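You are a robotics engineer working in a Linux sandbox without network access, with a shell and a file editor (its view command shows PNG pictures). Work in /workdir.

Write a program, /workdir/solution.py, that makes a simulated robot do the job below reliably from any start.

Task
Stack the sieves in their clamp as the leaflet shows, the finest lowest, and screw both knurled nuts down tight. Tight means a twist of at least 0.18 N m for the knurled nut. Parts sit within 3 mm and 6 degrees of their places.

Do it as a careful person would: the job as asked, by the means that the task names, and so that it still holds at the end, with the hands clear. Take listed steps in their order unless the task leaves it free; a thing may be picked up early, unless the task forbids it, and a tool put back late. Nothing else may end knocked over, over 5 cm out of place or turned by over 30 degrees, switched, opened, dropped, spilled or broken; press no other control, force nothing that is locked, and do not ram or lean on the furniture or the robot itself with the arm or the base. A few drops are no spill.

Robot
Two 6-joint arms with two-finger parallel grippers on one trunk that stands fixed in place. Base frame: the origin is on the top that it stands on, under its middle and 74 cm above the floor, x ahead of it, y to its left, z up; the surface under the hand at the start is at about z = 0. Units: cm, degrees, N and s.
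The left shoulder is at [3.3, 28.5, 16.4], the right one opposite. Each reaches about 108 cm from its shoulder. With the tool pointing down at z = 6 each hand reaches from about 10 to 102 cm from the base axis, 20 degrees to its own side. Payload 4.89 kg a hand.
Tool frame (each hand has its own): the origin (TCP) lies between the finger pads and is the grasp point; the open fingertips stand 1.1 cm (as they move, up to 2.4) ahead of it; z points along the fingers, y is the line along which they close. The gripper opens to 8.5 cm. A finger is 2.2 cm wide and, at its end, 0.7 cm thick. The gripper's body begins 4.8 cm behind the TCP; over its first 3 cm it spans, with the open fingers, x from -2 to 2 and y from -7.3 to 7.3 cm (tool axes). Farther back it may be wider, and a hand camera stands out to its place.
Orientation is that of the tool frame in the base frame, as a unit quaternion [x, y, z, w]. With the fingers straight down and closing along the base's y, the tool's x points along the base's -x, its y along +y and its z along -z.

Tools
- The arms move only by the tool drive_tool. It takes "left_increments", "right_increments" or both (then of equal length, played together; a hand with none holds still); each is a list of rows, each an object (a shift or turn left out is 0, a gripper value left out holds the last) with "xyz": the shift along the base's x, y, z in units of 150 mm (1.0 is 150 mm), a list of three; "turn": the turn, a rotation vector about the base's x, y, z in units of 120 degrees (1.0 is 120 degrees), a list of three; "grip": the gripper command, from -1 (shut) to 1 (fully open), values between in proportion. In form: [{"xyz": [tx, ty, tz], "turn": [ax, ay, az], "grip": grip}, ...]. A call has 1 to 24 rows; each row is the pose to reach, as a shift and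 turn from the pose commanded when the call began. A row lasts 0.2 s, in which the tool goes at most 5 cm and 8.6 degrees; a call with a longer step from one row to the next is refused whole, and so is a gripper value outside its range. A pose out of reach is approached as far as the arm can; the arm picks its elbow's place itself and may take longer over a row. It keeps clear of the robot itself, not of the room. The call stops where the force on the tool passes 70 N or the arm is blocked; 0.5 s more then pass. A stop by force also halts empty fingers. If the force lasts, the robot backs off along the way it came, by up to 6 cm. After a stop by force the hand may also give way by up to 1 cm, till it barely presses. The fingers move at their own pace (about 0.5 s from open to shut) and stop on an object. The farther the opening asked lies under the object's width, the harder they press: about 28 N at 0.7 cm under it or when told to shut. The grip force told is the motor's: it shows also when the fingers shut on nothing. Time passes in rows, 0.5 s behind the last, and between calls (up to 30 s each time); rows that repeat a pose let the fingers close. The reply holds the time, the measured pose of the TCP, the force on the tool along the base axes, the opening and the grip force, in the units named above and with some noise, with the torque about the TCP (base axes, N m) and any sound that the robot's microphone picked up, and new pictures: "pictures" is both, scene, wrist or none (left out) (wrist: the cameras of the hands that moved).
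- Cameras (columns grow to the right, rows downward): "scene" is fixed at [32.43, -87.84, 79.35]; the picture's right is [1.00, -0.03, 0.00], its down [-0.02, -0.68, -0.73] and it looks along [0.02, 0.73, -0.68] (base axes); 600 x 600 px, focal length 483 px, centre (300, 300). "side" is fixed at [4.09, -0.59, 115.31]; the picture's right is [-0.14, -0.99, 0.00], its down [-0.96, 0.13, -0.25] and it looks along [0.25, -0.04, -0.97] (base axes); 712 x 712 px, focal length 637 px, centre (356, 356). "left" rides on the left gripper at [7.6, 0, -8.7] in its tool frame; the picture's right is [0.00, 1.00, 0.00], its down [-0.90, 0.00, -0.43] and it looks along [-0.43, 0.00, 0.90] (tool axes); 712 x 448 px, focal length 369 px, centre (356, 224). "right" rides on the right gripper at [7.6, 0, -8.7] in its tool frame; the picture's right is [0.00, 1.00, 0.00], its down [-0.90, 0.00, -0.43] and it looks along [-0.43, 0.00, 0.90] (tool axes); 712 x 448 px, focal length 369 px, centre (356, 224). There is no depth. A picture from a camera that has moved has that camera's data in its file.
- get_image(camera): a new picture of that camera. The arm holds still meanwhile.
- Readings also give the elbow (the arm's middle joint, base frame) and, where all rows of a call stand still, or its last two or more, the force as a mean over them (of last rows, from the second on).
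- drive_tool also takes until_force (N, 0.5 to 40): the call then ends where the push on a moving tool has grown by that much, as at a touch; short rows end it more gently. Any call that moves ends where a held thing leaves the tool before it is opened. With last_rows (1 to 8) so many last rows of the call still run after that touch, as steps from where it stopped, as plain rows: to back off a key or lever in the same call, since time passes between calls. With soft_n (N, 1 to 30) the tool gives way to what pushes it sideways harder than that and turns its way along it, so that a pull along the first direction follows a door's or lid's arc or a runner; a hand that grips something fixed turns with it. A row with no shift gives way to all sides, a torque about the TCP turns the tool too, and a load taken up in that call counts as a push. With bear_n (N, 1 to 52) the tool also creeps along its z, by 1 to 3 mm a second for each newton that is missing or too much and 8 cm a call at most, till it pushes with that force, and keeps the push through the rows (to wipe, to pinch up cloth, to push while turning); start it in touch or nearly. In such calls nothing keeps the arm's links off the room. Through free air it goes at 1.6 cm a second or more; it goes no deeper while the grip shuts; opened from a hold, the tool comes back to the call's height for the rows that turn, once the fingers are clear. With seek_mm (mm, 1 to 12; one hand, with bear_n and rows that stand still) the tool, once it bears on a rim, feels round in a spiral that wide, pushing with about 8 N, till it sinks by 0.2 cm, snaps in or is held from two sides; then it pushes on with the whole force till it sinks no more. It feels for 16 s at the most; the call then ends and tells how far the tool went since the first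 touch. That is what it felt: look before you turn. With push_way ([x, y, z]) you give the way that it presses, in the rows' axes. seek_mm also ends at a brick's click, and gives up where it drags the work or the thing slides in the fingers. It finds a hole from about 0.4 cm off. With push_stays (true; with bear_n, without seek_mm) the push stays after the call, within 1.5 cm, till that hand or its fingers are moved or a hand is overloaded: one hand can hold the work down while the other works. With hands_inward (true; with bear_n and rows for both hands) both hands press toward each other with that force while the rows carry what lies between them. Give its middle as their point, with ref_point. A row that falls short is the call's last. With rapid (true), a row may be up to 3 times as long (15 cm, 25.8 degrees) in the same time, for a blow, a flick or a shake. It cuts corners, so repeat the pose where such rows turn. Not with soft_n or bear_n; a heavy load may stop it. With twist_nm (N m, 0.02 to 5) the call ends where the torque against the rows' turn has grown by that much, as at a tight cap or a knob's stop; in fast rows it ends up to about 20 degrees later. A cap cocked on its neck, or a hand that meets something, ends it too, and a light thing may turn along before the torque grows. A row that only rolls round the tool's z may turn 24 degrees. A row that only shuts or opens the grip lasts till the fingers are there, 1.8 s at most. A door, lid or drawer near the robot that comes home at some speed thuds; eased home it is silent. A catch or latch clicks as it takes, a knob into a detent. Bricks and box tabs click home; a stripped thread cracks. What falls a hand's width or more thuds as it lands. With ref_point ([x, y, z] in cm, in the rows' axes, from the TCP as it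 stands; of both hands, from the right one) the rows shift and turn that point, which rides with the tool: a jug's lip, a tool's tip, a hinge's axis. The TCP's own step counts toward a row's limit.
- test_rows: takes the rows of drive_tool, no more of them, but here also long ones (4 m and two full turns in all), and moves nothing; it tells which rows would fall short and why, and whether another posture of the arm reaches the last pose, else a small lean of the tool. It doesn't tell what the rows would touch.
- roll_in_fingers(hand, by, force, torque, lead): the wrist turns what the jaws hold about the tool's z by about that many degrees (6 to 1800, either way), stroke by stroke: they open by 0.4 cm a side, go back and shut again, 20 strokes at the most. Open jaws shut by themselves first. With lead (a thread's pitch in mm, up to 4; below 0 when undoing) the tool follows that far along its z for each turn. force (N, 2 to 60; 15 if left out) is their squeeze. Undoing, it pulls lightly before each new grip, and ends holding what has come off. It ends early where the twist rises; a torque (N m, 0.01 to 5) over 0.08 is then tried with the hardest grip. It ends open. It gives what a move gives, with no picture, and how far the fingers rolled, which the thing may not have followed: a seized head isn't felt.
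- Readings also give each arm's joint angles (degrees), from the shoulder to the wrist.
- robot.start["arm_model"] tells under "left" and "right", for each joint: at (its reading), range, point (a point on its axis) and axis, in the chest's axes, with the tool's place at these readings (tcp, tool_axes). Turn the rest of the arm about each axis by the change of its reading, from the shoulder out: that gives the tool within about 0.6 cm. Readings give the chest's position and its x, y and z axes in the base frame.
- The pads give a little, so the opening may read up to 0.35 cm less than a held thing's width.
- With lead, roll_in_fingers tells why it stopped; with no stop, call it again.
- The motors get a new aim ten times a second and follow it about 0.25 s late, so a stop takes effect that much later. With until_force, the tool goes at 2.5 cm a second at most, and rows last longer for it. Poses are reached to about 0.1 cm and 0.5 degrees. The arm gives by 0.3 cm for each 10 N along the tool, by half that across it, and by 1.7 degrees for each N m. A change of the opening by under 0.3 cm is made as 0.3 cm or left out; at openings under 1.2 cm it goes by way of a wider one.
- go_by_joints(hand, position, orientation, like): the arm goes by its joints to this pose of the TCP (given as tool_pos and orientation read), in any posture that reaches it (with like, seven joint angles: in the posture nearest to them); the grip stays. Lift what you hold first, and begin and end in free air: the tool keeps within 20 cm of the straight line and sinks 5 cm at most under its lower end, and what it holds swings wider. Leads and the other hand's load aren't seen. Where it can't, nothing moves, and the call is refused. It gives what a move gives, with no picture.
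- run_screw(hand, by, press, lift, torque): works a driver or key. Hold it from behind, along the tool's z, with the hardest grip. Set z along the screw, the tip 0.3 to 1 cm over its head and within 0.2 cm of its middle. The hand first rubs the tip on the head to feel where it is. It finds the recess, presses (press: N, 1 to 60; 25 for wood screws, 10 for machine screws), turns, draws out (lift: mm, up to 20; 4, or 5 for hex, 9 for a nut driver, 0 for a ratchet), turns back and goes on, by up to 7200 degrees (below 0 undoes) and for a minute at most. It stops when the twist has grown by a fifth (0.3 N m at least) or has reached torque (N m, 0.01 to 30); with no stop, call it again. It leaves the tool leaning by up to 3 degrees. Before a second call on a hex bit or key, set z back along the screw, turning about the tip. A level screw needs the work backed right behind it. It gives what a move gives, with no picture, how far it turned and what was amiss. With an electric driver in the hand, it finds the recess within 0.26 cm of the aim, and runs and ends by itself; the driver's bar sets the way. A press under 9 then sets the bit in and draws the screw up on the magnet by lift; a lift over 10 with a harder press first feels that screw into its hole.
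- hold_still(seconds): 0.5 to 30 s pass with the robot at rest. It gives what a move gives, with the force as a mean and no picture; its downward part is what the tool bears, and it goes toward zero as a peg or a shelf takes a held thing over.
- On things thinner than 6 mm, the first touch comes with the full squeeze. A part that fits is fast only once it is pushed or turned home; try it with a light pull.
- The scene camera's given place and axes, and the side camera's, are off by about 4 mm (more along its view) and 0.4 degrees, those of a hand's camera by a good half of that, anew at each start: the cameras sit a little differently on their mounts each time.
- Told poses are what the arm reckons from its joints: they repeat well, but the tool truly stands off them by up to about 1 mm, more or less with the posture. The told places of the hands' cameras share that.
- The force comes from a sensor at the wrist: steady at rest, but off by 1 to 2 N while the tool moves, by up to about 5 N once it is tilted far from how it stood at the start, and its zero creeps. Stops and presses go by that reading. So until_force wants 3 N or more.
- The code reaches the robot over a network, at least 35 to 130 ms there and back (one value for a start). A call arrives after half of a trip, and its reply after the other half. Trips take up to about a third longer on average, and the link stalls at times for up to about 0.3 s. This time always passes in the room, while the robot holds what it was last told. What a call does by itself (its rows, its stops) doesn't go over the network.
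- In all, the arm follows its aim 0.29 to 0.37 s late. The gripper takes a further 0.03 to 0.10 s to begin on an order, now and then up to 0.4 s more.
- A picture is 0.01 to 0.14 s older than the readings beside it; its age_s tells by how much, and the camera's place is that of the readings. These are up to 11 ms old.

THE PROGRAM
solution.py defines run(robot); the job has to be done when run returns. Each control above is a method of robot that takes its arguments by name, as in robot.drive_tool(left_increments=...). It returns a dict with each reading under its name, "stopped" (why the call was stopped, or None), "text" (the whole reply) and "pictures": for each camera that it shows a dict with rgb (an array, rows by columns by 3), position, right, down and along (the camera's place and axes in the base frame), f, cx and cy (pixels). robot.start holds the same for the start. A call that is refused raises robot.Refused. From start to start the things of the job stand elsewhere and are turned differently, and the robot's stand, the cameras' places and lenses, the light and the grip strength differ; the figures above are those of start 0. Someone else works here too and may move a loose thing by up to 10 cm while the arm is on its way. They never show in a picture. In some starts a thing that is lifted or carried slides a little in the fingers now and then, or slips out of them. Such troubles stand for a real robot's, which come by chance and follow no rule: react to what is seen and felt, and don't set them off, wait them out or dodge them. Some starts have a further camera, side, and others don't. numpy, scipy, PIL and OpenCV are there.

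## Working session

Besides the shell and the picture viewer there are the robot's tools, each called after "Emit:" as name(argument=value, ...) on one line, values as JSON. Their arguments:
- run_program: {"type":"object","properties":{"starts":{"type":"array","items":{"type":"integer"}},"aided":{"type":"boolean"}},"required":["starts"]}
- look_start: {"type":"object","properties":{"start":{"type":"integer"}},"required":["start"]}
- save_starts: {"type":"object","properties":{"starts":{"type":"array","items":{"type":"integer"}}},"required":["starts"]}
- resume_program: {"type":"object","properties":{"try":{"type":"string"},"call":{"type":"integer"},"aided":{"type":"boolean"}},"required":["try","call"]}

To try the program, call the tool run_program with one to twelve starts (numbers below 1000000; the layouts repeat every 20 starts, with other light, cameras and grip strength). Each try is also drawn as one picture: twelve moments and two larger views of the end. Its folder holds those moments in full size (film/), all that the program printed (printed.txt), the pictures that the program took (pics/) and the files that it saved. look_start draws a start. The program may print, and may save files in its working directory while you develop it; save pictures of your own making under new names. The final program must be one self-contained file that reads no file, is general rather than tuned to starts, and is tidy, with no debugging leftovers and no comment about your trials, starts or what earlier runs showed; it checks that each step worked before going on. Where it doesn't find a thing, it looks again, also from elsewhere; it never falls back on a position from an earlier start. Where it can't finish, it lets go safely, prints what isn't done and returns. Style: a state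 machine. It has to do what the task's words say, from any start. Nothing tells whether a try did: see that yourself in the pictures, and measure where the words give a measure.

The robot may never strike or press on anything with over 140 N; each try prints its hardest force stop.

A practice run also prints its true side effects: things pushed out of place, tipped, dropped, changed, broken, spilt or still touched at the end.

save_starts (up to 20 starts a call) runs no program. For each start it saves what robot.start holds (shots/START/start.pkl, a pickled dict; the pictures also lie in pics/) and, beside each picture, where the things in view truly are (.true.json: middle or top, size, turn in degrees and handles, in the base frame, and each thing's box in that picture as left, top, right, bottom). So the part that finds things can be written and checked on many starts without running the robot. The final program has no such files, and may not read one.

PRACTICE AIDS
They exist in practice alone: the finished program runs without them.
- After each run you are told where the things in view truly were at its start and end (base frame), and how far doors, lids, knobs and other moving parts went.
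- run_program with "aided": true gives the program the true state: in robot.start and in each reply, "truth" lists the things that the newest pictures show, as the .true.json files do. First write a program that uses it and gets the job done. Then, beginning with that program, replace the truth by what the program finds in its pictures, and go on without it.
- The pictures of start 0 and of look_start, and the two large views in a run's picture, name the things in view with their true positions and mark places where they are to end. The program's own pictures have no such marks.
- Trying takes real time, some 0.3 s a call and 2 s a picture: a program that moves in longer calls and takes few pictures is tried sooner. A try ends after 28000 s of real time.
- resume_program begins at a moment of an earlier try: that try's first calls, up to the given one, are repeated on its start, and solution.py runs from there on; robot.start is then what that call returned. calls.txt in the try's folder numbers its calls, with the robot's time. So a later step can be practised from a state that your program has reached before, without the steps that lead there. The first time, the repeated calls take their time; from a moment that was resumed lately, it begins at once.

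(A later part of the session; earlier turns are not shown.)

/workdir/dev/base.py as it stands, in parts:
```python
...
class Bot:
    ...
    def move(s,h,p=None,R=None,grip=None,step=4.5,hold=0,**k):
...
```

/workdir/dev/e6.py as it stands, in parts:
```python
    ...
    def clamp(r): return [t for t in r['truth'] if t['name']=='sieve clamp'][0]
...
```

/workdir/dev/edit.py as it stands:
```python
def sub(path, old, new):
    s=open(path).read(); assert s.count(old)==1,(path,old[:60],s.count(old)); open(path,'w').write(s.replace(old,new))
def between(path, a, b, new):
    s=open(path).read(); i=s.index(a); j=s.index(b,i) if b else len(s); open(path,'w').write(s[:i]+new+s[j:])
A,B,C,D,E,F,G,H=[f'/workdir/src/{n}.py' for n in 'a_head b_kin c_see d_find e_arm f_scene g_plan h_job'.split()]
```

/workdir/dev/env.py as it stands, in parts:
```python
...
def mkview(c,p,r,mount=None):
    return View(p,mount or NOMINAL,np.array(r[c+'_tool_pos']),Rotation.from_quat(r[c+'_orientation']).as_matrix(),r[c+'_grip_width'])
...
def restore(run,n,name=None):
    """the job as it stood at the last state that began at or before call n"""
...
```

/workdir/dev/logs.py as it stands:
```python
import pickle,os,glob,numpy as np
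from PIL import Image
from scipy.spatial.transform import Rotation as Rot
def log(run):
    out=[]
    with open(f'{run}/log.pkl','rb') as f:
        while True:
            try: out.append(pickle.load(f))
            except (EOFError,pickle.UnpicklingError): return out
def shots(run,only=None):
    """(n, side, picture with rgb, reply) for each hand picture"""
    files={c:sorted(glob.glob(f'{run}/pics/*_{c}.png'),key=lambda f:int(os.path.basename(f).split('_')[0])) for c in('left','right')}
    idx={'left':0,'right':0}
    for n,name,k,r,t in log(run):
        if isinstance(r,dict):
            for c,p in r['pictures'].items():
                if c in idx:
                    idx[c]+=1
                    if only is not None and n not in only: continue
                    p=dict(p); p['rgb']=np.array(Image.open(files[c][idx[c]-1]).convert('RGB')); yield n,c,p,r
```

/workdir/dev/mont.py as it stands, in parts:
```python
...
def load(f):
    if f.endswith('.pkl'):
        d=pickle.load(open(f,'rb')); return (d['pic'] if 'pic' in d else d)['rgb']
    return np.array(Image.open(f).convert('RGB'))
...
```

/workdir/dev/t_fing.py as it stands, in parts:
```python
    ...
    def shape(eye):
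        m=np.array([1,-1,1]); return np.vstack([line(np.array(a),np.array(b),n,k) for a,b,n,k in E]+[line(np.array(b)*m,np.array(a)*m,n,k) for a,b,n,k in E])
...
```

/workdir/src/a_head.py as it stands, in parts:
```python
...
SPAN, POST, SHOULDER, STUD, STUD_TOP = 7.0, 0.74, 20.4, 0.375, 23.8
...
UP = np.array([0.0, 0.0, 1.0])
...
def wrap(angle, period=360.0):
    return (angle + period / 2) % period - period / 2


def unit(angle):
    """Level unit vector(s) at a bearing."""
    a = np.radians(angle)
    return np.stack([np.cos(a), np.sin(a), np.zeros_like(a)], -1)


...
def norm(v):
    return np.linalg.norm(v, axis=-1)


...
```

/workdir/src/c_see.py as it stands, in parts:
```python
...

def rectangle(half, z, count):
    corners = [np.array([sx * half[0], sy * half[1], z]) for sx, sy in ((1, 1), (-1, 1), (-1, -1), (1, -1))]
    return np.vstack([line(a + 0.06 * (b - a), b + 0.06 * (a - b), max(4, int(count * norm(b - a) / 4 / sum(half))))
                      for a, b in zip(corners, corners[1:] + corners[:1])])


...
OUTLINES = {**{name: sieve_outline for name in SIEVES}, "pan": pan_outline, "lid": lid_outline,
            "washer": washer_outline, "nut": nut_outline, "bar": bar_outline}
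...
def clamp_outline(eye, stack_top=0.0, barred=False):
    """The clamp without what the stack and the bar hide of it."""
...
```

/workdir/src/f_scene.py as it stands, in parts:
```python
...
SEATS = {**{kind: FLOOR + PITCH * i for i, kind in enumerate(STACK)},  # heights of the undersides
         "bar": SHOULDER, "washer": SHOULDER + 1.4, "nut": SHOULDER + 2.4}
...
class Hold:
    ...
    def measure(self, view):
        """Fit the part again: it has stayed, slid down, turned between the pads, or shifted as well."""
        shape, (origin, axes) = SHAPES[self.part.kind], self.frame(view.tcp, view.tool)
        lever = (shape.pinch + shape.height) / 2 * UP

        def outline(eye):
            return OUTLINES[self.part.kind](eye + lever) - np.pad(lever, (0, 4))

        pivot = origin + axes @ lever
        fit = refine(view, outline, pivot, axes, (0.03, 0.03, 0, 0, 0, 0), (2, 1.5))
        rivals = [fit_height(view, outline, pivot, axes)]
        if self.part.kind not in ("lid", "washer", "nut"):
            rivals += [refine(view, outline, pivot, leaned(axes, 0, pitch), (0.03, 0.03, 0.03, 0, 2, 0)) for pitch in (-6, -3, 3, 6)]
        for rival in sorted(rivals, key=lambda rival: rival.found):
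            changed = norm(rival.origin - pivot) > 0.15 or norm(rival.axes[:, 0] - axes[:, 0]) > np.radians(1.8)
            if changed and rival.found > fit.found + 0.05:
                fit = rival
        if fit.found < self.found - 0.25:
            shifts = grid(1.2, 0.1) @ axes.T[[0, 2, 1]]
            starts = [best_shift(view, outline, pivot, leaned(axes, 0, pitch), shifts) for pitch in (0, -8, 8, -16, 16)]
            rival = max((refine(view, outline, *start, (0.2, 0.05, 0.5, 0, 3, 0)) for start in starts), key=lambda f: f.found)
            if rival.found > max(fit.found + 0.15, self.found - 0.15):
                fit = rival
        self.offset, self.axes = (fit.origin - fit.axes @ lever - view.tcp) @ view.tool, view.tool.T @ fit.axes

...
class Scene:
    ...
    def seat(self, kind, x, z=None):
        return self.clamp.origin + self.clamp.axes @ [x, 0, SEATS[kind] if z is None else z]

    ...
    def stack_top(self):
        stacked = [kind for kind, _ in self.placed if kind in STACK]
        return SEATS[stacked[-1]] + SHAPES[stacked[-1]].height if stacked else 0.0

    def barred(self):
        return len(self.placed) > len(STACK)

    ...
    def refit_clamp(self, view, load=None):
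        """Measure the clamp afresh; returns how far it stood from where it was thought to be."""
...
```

```bash
cd /workdir/dev; python - <<'E'
exec(open('edit.py').read())
sub(C,'''def rectangle(half, z, count):''','''def shifted(shape, origin):
    """An outline with its origin put at this place."""
    return lambda eye: shape(eye - origin) + np.pad(np.array(origin, float), (0, 4))


def rectangle(half, z, count):''')
sub(F,'''        lever = (shape.pinch + shape.height) / 2 * UP

        def outline(eye):
            return OUTLINES[self.part.kind](eye + lever) - np.pad(lever, (0, 4))

        pivot = origin + axes @ lever
''','''        lever = (shape.pinch + shape.height) / 2 * UP
        outline, pivot = shifted(OUTLINES[self.part.kind], -lever), origin + axes @ lever
''')
sub(F,'''        def outline(eye):
            return clamp_outline(eye, self.stack_top(), self.barred())
''','''        tops = {x: shifted(tip_outline, (x, 0, STUD_TOP)) for x in (SPAN, -SPAN) if self.barred()}
        tops |= {x: shifted(OUTLINES[kind], (x, 0, SEATS[kind])) for kind, x in self.placed if x}

        def outline(eye):
            return np.vstack([clamp_outline(eye, self.stack_top(), self.barred()), *(top(eye) for top in tops.values())])
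''')
E
cat > t_clamp.py <<'E'
from env import *
import re
rng=np.random.default_rng(0); R=[]
for run in sorted(glob.glob('../runs/018_*')+glob.glob('../runs/014_*')):
    ns={int(m.group(1)) for l in open(run+'/trace.txt') if (m:=re.match(r'\[(\d+) .*refit_clamp',l))}
    for n,c,p,r in shots(run,ns):
        job=restore(run,n-1); sc=job.scene
        if not sc.barred(): continue
        v=mkview(c,p,r,job.arms[c].camera); load=job.arms[c].load
        cl=[t for t in r['truth'] if t['name']=='sieve clamp'][0]
        sc.clamp.origin=sc.clamp.origin+0.25*unit(rng.uniform(0,360))
        try: sc.refit_clamp(v,load)
        except Setback: print(run,n,'lost'); continue
        x=job.move.place; true=np.array(cl['centre'])[:2]+x*unit(sc.clamp.angle+wrap(cl['yaw']-sc.clamp.angle,180))[:2]
        e=sc.seat('bar',0)[:2]-cl['centre'][:2]; R.append((norm(e),sc.clamp.found,sc.clamp.in_view))
        if norm(e)>0.22 or sc.clamp.found<0.65: print(run[-11:],n,load.part.kind,e,np.array(R[-1]))
R=np.array(R); print(len(R),np.quantile(R,[0,0.05,0.5,0.95,1],axis=0))
E
python t_clamp.py
```

```text
014_start41 531 washer [-0.   -0.07] [0.07 0.62 0.54]
014_start53 372 washer [-0.1  -0.02] [0.1  0.63 0.8 ]
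014_start53 410 nut [-0.12  0.01] [0.12 0.63 0.71]
018_start55 258 washer [-0.1  -0.06] [0.11 0.6  0.65]
68 [[0.01 0.6  0.47]
 [0.02 0.65 0.54]
 [0.06 0.77 0.65]
 [0.12 0.87 0.97]
 [0.16 0.94 0.98]]
```

```bash
cd /workdir && ls && wc -l src/*.py && cat build.sh && cat src/a_head.py
```

```text
build.sh
dev
pics
runs
shots
solution.py
src
src_v1
start0
truth.py
   84 src/a_head.py
  138 src/b_kin.py
  350 src/c_see.py
  143 src/d_find.py
  164 src/e_arm.py
  266 src/f_scene.py
  140 src/g_plan.py
  392 src/h_job.py
 1677 total
#!/bin/bash
# build.sh [dev [limit]]
cd /workdir
cat src/*.py > solution.py
if [ "$1" = dev ]; then
printf "\n_LIMIT=${2:-2400}\n_QUICK=${3:-0}\n_STATES='wake survey search approach grasp set_aside carry stack fit_bar fit_on_stud screw release inspect recover revisit regrasp finish give_up'.split()\n" >> solution.py
cat dev/harness.py >> solution.py
fi
python -c "import ast;ast.parse(open('/workdir/solution.py').read())"
"""Stack the sieves in their clamp, fit bar and washers, and screw both nuts down tight.

Units are cm, degrees and N in the robot's base frame. A hand pose is
[x, y, z, heading, tilt]: the fingers always close along a level line, the heading
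is the way the hand camera faces, and a positive tilt leans the fingertips that way.
"""
import itertools
from contextlib import suppress
from dataclasses import dataclass, field
from functools import cached_property, partial

import cv2
import numpy as np
from scipy.spatial.transform import Rotation

# ---------------------------------------------------------------- the kit

SIEVES = ("purple", "blue", "teal", "green", "yellow", "orange", "red")  # finest first
STACK = ("pan",) + SIEVES + ("lid",)
STEPS = STACK + ("bar", "washer", "washer", "nut", "nut")


@dataclass(frozen=True)
class Shape:
    radius: float  # what it takes up on the table
    height: float
    width: float  # between the pads
    pinch: float  # height of the fingertips over its underside
    opening: float  # of the fingers as they come and go


CUP = Shape(2.79, 2.6, 5.6, 1.0, 7.0)
SHAPES = {
    **{name: CUP for name in ("pan",) + SIEVES},
    "lid": Shape(2.73, 2.4, 2.4, 1.3, 4.2),
    "bar": Shape(1.3, 1.4, 2.6, 0.3, 4.4),
    "washer": Shape(1.09, 1.0, 2.2, 0.25, 3.8),
    "nut": Shape(1.45, 1.6, 2.9, 0.35, 4.5),
}
BORE, SPIGOT, LID_TOP, KNOB = 2.5, 0.65, 1.07, 1.18
BAR_HALF, HOLE, COLLAR = 8.5, 0.45, 0.6
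BASE_HALF, BASE_TOP, RING, RING_TOP, FLOOR = (9.47, 4.98), 1.8, 3.06, 2.6, 1.9
SPAN, POST, SHOULDER, STUD, STUD_TOP = 7.0, 0.74, 20.4, 0.375, 23.8
PITCH = 2.0  # of the stack
THREAD = 1.25  # mm a turn
TWISTS = (0.28, 0.25, 0.22)  # N m; the task asks for 0.18, and a weak grip may not pass the first on

UP = np.array([0.0, 0.0, 1.0])


class Setback(Exception):
    """A step did not work out; it may be tried again."""


class Stuck(Exception):
    """The job cannot go on."""


def wrap(angle, period=360.0):
    return (angle + period / 2) % period - period / 2


def unit(angle):
    """Level unit vector(s) at a bearing."""
    a = np.radians(angle)
    return np.stack([np.cos(a), np.sin(a), np.zeros_like(a)], -1)


def bearing(v):
    return np.degrees(np.arctan2(v[..., 1], v[..., 0]))


def norm(v):
    return np.linalg.norm(v, axis=-1)


def dot(a, b):
    return (a * b).sum(-1)


def at_height(point, z):
    return np.array([point[0], point[1], z], float)
```

```bash
cd /workdir && cat src/h_job.py
```

```text
# ---------------------------------------------------------------- the job

MOST_STATES, MOST_SURVEYS = 120, 4  # for one step
OVERVIEW = (("right", 38, -40), ("left", 38, 26), ("left", 40, 4), ("right", 40, -18))
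FURTHER_VIEWS = (("right", 30, -18), ("right", 32, -56), ("right", 47, -36), ("left", 30, 14), ("left", 34, 48), ("left", 47, 20))
CLEAR = 30.4  # the hand's height when it is free of the clamp


class Job:
    """A state machine: each state is a method that returns the next one."""

    def __init__(self, robot):
        self.link = Link(robot)
        self.arms = {side: Arm(self.link, side) for side in MIRROR}
        self.arms["left"].other, self.arms["right"].other = self.arms["right"], self.arms["left"]
        self.scene = Scene()
        self.planner = Planner(self.scene, list(self.arms.values()))
        self.move = None
        self.states = self.surveys = 0

    def run(self):
        state = self.wake
        while state:
            self.states += 1
            try:
                if self.states == MOST_STATES:
                    raise Stuck("one step takes too many tries")
                state = state()
            except Setback as why:
                print(f"setback: {why}")
                state = self.recover
            except Stuck as why:
                print(f"stopped: {why}; not done: {', '.join(self.scene.to_do()) or 'parking the arms'}")
                state = self.give_up

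    # moving about

    def free_way(self, arm, goal, opening=None, onward=()):
        way = arm.route(goal, self.scene.for_travel(arm), arm.tool() if opening is None else hand_balls(opening))
        return way if way and arm.reaches([*way, *onward], opening) else None

    def travel(self, arm, goal, opening=None, look=False, onward=()):
        """Go to a pose, provided that the hand can also go onward from it."""
        way = self.free_way(arm, goal, opening, onward)
        if way is None:
            self.planner.ruled_out.append((arm, [goal, *onward][-1]))
            raise Setback(f"the {arm.side} arm has no free way")
        return arm.follow(way, opening, look)

    def park(self, arm):
        if norm(arm.pose()[:3] - parked(arm)[:3]) > 2:
            self.travel(arm, parked(arm), None if arm.load else OPEN)

    def overview(self, side, x, y):
        """A view straight down from high up; the fingers in it show how the camera sits."""
        arm = self.arms[side]
        if norm(arm.other.pose()[:2] - (x, y)) < 32:
            self.park(arm.other)
        view = self.travel(arm, pose((x, y, 37), 0, -25), OPEN, look=True)
        if arm.camera.matched < 0.75:
            fitted = fitted_camera(self.link.readings["pictures"][side], view.table_colour())
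            arm.camera = max(fitted, arm.camera, key=lambda camera: camera.matched)
        return arm.view(self.link.readings)

    # states: finding the parts

    def wake(self):
        for arm in self.arms.values():
            arm.rise(37, opening=OPEN)
        return self.survey

    def survey(self):
        """Look the table over, from further places too while something is missing."""
        scene = self.scene
        self.surveys += 1
        if self.surveys > MOST_SURVEYS:
            raise Stuck(f"no {scene.to_do()[0] if scene.clamp else 'clamp'} stands in view and within reach")
        self.planner.ruled_out.clear()
        kinds = list(dict.fromkeys(scene.to_do())) + ["clamp"] * (not scene.placed)
        views = [self.overview(*place) for place in OVERVIEW]
        scene.leaflet = leaflet_prisms(views)
        sighted = []
        while views:
            sighted += things_in(views.pop(), kinds, *BENCH)
        scene.take_stock(sighted)
        for place in FURTHER_VIEWS:
            if scene.clamp is None or scene.missing():
                sighted += things_in(self.overview(*place), kinds, *BENCH)
                scene.take_stock(sighted)
        return self.approach

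    def search(self):
        """Look round the place where the part was, from higher up."""
        arm, part = self.move.arm, self.move.part
        for height in (17, 30):
            if part in self.scene.update(arm.rise(height, look=True), part.origin, 16):
                return self.approach
        self.scene.mirages.append(part.origin)
        return self.survey

    def approach(self):
        """Hover over the next part till a fresh look agrees with the plan."""
        scene = self.scene
        if not scene.to_do():
            return self.finish
        move = scene.clamp and self.planner.next_move()
        if move is None:
            return self.survey
        self.move = move
        self.park(move.arm.other)
        view = self.travel(move.arm, raised(move.pick, HOVER), SHAPES[move.part.kind].opening, True, [move.pick])
        if move.part not in scene.update(view, move.part.origin, 12):
            return self.search
        fresh = self.planner.next_move()
        if fresh is None or fresh.arm is not move.arm:
            return self.approach
        self.move, change = fresh, near_heading(fresh.pick, move.pick) - move.pick
        return self.grasp if norm(change[:3]) < 0.6 and norm(change[3:]) < 11 else self.approach

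    # states: taking a part

    def grasp(self):
        arm, part, pick = self.move.arm, self.move.part, self.move.pick
        shape, outline = SHAPES[part.kind], OUTLINES[part.kind]
        touched = arm.feel([raised(pick, HOVER - 0.5), pick], 0.5, 5.0)
        fit = fit_on_table(arm.look(), outline, part.origin, pick[3], 0.45)
        if touched or fit.found < 0.45 or norm(fit.origin - part.origin) > 0.35:
            arm.rise(pick[2] + HOVER)
            return self.approach
        pick = pick + [*(fit.origin - part.origin), 0, 0]
        part.origin = fit.origin
        arm.follow([pick])
        view = arm.grip(shape.width - 1.0, look=True)
        fit = refine(view, outline, part.origin, level_axes(pick[3]), (0.2, 0.2, 0, 0, 0, 0), (3, 2, 1.5))
        hold = arm.load = Hold(part, (fit.origin - view.tcp) @ view.tool, view.tool.T @ fit.axes,
                               None if part.angle is None else part.angle - pick[3], fit.found)
        if not arm.holds():
            raise Setback(f"the fingers missed the {part.kind}")
        self.scene.loose.remove(part)
        self.move.taken = True
        if part.kind in SIEVES:
            label = label_bearing(view, fit.origin, fit.axes)
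            hold.angle = hold.angle if label is None else label
        arm.rise(pick[2] + HOVER)
        unread = part.kind in SIEVES and hold.angle is None and part.set_aside < 2
        return self.set_aside if self.move.place is None or unread else self.carry

    def check_hold(self, view):
        arm = self.move.arm
        if not arm.holds():
            raise Setback(f"the {self.move.part.kind} slipped out of the fingers")
        arm.load.measure(view)

    def set_aside(self):
        """Stand the held part on a free spot, from where it can be taken squarely."""
        arm, part = self.move.arm, self.move.part
        hold, goal = arm.load, self.planner.spot(arm)
        origin = goal[:3] + tool_axes(goal) @ hold.offset
        self.check_hold(self.travel(arm, raised(goal, HOVER), look=True, onward=[goal]))
        goal = hold.hand_pose(origin, goal[3])
        arm.follow([raised(goal, HOVER), raised(goal, 3.2)])
        arm.feel([raised(goal, -0.4)], 0.2)
        arm.let_go()
        part.set_aside += 1
        self.back_on_table(origin, None if hold.angle is None else hold.angle + goal[3])
        arm.rise(goal[2] + HOVER)
        return self.approach

    def back_on_table(self, point, angle):
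        part, self.move.taken = self.move.part, False
        part.origin, part.angle, part.blank = at_height(point, 0), angle, []
        self.scene.loose.append(part)

    # states: fitting a part

    def over_seat(self, z):
        move = self.move
        return move.arm.load.hand_pose(self.scene.seat(move.part.kind, move.place, z), move.heading)

    def settle_heading(self):
        """A sieve's label is to face the front, and the bar to lie along the clamp."""
        move, hold = self.move, self.move.arm.load
        if move.part.kind in SIEVES and hold.angle is not None:
            move.heading = self.scene.front() - hold.angle
        elif move.part.kind == "bar":
            move.heading += wrap(self.scene.clamp.angle - move.heading, 180)

    def carry(self):
        """Bring the part over the clamp and measure both; the bar waits to one side, to leave the studs in view."""
        move, arm, kind = self.move, self.move.arm, self.move.part.kind
        self.settle_heading()
        goal = self.over_seat(ENTRY)
        goal[:3] += 4.0 * unit(goal[3] + 90) * (kind == "bar")
        view = self.travel(arm, goal, look=True, onward=[self.over_seat(SEATS[kind])])
        self.check_hold(view)
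        if self.scene.refit_clamp(view, arm.load) > 0.7:
            return self.carry
        self.settle_heading()
        cost = self.planner.clamp_cost(arm, arm.load, move.place, [move.heading])
        if not np.isfinite(cost[0]) or abs(arm.load.tilt) > (2.5 if kind == "nut" else 12):
            return self.set_aside
        return self.stack if kind in STACK else self.fit_bar if kind == "bar" else self.fit_on_stud

    def underside(self):
        """The height of the highest point of the held part's underside, from a fresh look."""
        arm, kind = self.move.arm, self.move.part.kind
        self.check_hold(arm.look())
        origin, axes = arm.load.frame(*arm.frame())
        return origin[2] + abs(axes[2, 0]) * (SPAN if kind == "bar" else SHAPES[kind].radius)

    def sink(self, aim, end, stride, force=4.0):
        """Lower the part by feel, to a height at the most; an aim is a place and a heading."""
        self.move.arm.feel([self.move.arm.load.hand_pose(at_height(aim[0], end), aim[1])], stride, force)
        return self.underside()

    def probe(self, aim, start, end, stride):
        """Lift the part to a height, move it over an aim and lower it there."""
        arm = self.move.arm
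        over = arm.load.hand_pose(at_height(aim[0], start), aim[1])
        arm.follow([raised(arm.pose(), max(over[2] - arm.pose()[2], 0)), over])
        return self.sink(aim, end, stride)

    def find_way_in(self, aims, end, inside, stride):
        """Try aim after aim over a stud till the part sinks under a height; failing that, take the best if it is close."""
        heights = []
        for aim in aims:
            heights.append(self.probe(aim, STUD_TOP + 0.6, end, stride))
            if heights[-1] < inside:
                return aim
        aim = aims[np.argmin(heights)]
        if self.probe(aim, STUD_TOP + 0.6, end, stride) > inside + 0.15:
            raise Setback(f"the {self.move.part.kind} does not go over the stud")
        return aim

    def stack(self):
        """Go down between the posts and seat the part in the rim under it; under a light push its chamfer centres it."""
        move, arm, seat = self.move, self.move.arm, SEATS[self.move.part.kind]
        view = arm.follow([self.over_seat(ENTRY), self.over_seat(seat + 2.0)], look=True)
        self.check_hold(view)
        centre = self.scene.rim(view, arm.load)
        for shift in grid(0.3, 0.3):
            gap = self.probe((centre + shift, move.heading), seat + 1.3, seat - 0.7, 0.15) - seat
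            for _ in range(2):
                if 0.25 < gap < 1.0:
                    arm.bear(5.5)
                    gap = self.underside() - seat
            if gap < -0.5 or abs(arm.load.tilt) > 12:
                break
            if gap <= 0.25:
                return self.release
        raise Setback(f"the {move.part.kind} does not find its seat")

    def stud_tip(self, x, offsets):
        """Measure a stud's tip with the held part at these offsets from it, ahead and aside."""
        arm, heading = self.move.arm, self.move.heading
        guess, tips = self.scene.seat("bar", x, STUD_TOP), []
        for offset in offsets:
            way = self.free_way(arm, arm.load.hand_pose(guess + level_axes(heading) @ [*offset, 4.0], heading))
            if way:
                view = arm.follow(way, look=True)
                self.check_hold(view)
                tips.append(self.scene.stud_tip(view, x, arm.load))
        return np.mean([tip for tip in tips if tip is not None] or [guess], 0)

    def fit_bar(self):
        """Pass both holes over the studs; the aims shift each end sideways, and the bar lengthwise."""
        heading = self.move.heading
        behind = -SPAN * np.sign(dot(self.scene.clamp.axes[:, 0], unit(heading)))
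        front, back = (self.stud_tip(x, ((5.5, 3.7), (5.5, -3.7))) for x in (-behind, behind))
        heading = self.move.heading = bearing(front - back)
        shifts = sorted(itertools.product((0, 0.1, -0.1), repeat=3), key=norm)
        aims = [((front + back) / 2 + level_axes(heading) @ [along, (a + b) / 2, 0], heading + np.degrees((a - b) / (2 * SPAN)))
                for along, a, b in shifts]
        self.move.arm.follow([self.over_seat(ENTRY)])
        return self.slide_down(self.find_way_in(aims, STUD_TOP - 0.55, STUD_TOP - 0.35, 0.06))

    def fit_on_stud(self):
        """Pass a washer over its stud, or set a nut on the start of the thread."""
        move = self.move
        tip = self.stud_tip(move.place, ((0, 0),))
        aims = [(tip + shift, move.heading) for shift in grid(0.2, 0.1)]
        if move.part.kind == "nut":
            self.find_way_in(aims, NUT_START - 0.4, NUT_START + 0.1, 0.08)
            return self.screw
        return self.slide_down(self.find_way_in(aims, STUD_TOP - 0.7, STUD_TOP - 0.45, 0.08))

    def slide_down(self, aim):
        seat = SEATS[self.move.part.kind]
        for force in (4.0, 5.5, 7.0):
            if self.sink(aim, seat - 0.5, 0.18, force) < seat + 0.3:
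                return self.release
        self.move.arm.let_go()
        return self.inspect

    def screw(self):
        """Run the nut down, watching that it sinks, till the twist rises to what is asked."""
        arm, twists = self.move.arm, list(TWISTS)
        nut, _ = arm.load.frame(*arm.frame())
        arm.load = None
        while twists:
            reply = self.link.call("roll_in_fingers", hand=arm.side, by=1800, lead=THREAD, torque=twists[0])
            before, nut = nut, fit_height(arm.look(), nut_outline, nut, np.eye(3)).origin
            seated = nut[2] < SEATS["nut"] + 0.25
            if seated and "twist" in (reply["stopped"] or ""):
                self.move.fitted = True
                return self.inspect
            if nut[2] > before[2] - 0.1:
                twists = twists[1:] * int(seated)
        raise Setback("the nut does not come down tight")

    def release(self):
        self.move.arm.let_go()
        self.move.fitted = True
        return self.inspect

    def inspect(self):
        """See, with the hand just above it, whether the part sits in its place."""
        move, scene, kind = self.move, self.scene, self.move.part.kind
        seat = scene.seat(kind, move.place)
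        hand = pick_poses(Part(kind, seat), move.arm.pose()[3:4], 0)[0]
        fit = scene.part_at_seat(move.arm.rise(hand[2] + 3.5, look=True), kind, move.place)
        if fit is not None and not (scene.is_home(fit, kind, move.place) and (move.fitted or kind != "nut")):
            move.part.origin, move.fitted = fit.origin, False
            return self.regrasp
        move.taken = False
        if fit is not None or move.fitted:
            scene.placed.append((kind, move.place))
            self.states = self.surveys = 0
        move.arm.rise(CLEAR)
        return self.approach

    # states: putting things right

    def recover(self):
        """Back out of whatever went wrong and take the step up again."""
        move, clamp = self.move, self.scene.clamp
        if move is None:
            return self.wake
        arm, kind = move.arm, move.part.kind
        if arm.load and not arm.holds():
            arm.let_go()
        here = arm.pose()
        arm.rise(CLEAR if norm((here[:3] - clamp.origin)[:2]) < SPAN + 2 else 9)
        if arm.load:
            return self.set_aside
        if move.taken and move.place is not None and norm((here[:3] - self.scene.seat(kind, move.place))[:2]) < 5:
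            return self.revisit
        if move.taken:
            self.back_on_table(here, here[3] if kind == "bar" else None)
        return self.approach

    def revisit(self):
        """Bring the empty hand back over the place where the part left it."""
        move, kind = self.move, self.move.part.kind
        hand = pick_poses(Part(kind, self.scene.seat(kind, move.place)), np.array([move.heading]), 0)[0]
        self.travel(move.arm, raised(hand, CLEAR - hand[2]), SHAPES[kind].opening)
        move.arm.feel([raised(hand, 3.5)], 0.5, 5.0)
        return self.inspect

    def regrasp(self):
        """Take up a part that lies amiss; a nut that resists a light pull is on the thread and is screwed on."""
        move, arm, part = self.move, self.move.arm, self.move.part
        pick = pick_poses(part, np.array([move.heading]), 0)[0]
        arm.follow([raised(arm.pose(), max(pick[2] + 2.5 - arm.pose()[2], 0)), raised(pick, 2.5)])
        arm.feel([pick], 0.25)
        view = arm.grip(SHAPES[part.kind].width - 1.0, look=True)
        part.angle = pick[3] if part.kind == "bar" else None
        arm.load = hold_from(part, arm.pose())
        arm.load.offset[1], arm.load.found = 0.0, 1.0
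        self.check_hold(view)
        if arm.feel([raised(arm.pose(), 1.0)], 0.1, 5.0) and part.kind == "nut":
            return self.screw
        arm.rise(CLEAR)
        return self.set_aside

    # states: the end

    def finish(self):
        for arm in self.arms.values():
            self.park(arm)
        print("done: the sieves are stacked and both nuts are tight")

    def give_up(self):
        """Put down what is held and take the hands out of the way, as far as that works."""
        steps = [self.set_aside] * bool(self.move and self.move.arm.holds())
        for step in steps + [partial(self.park, arm) for arm in self.arms.values()]:
            with suppress(Setback):
                step()


def run(robot):
    Job(robot).run()
```

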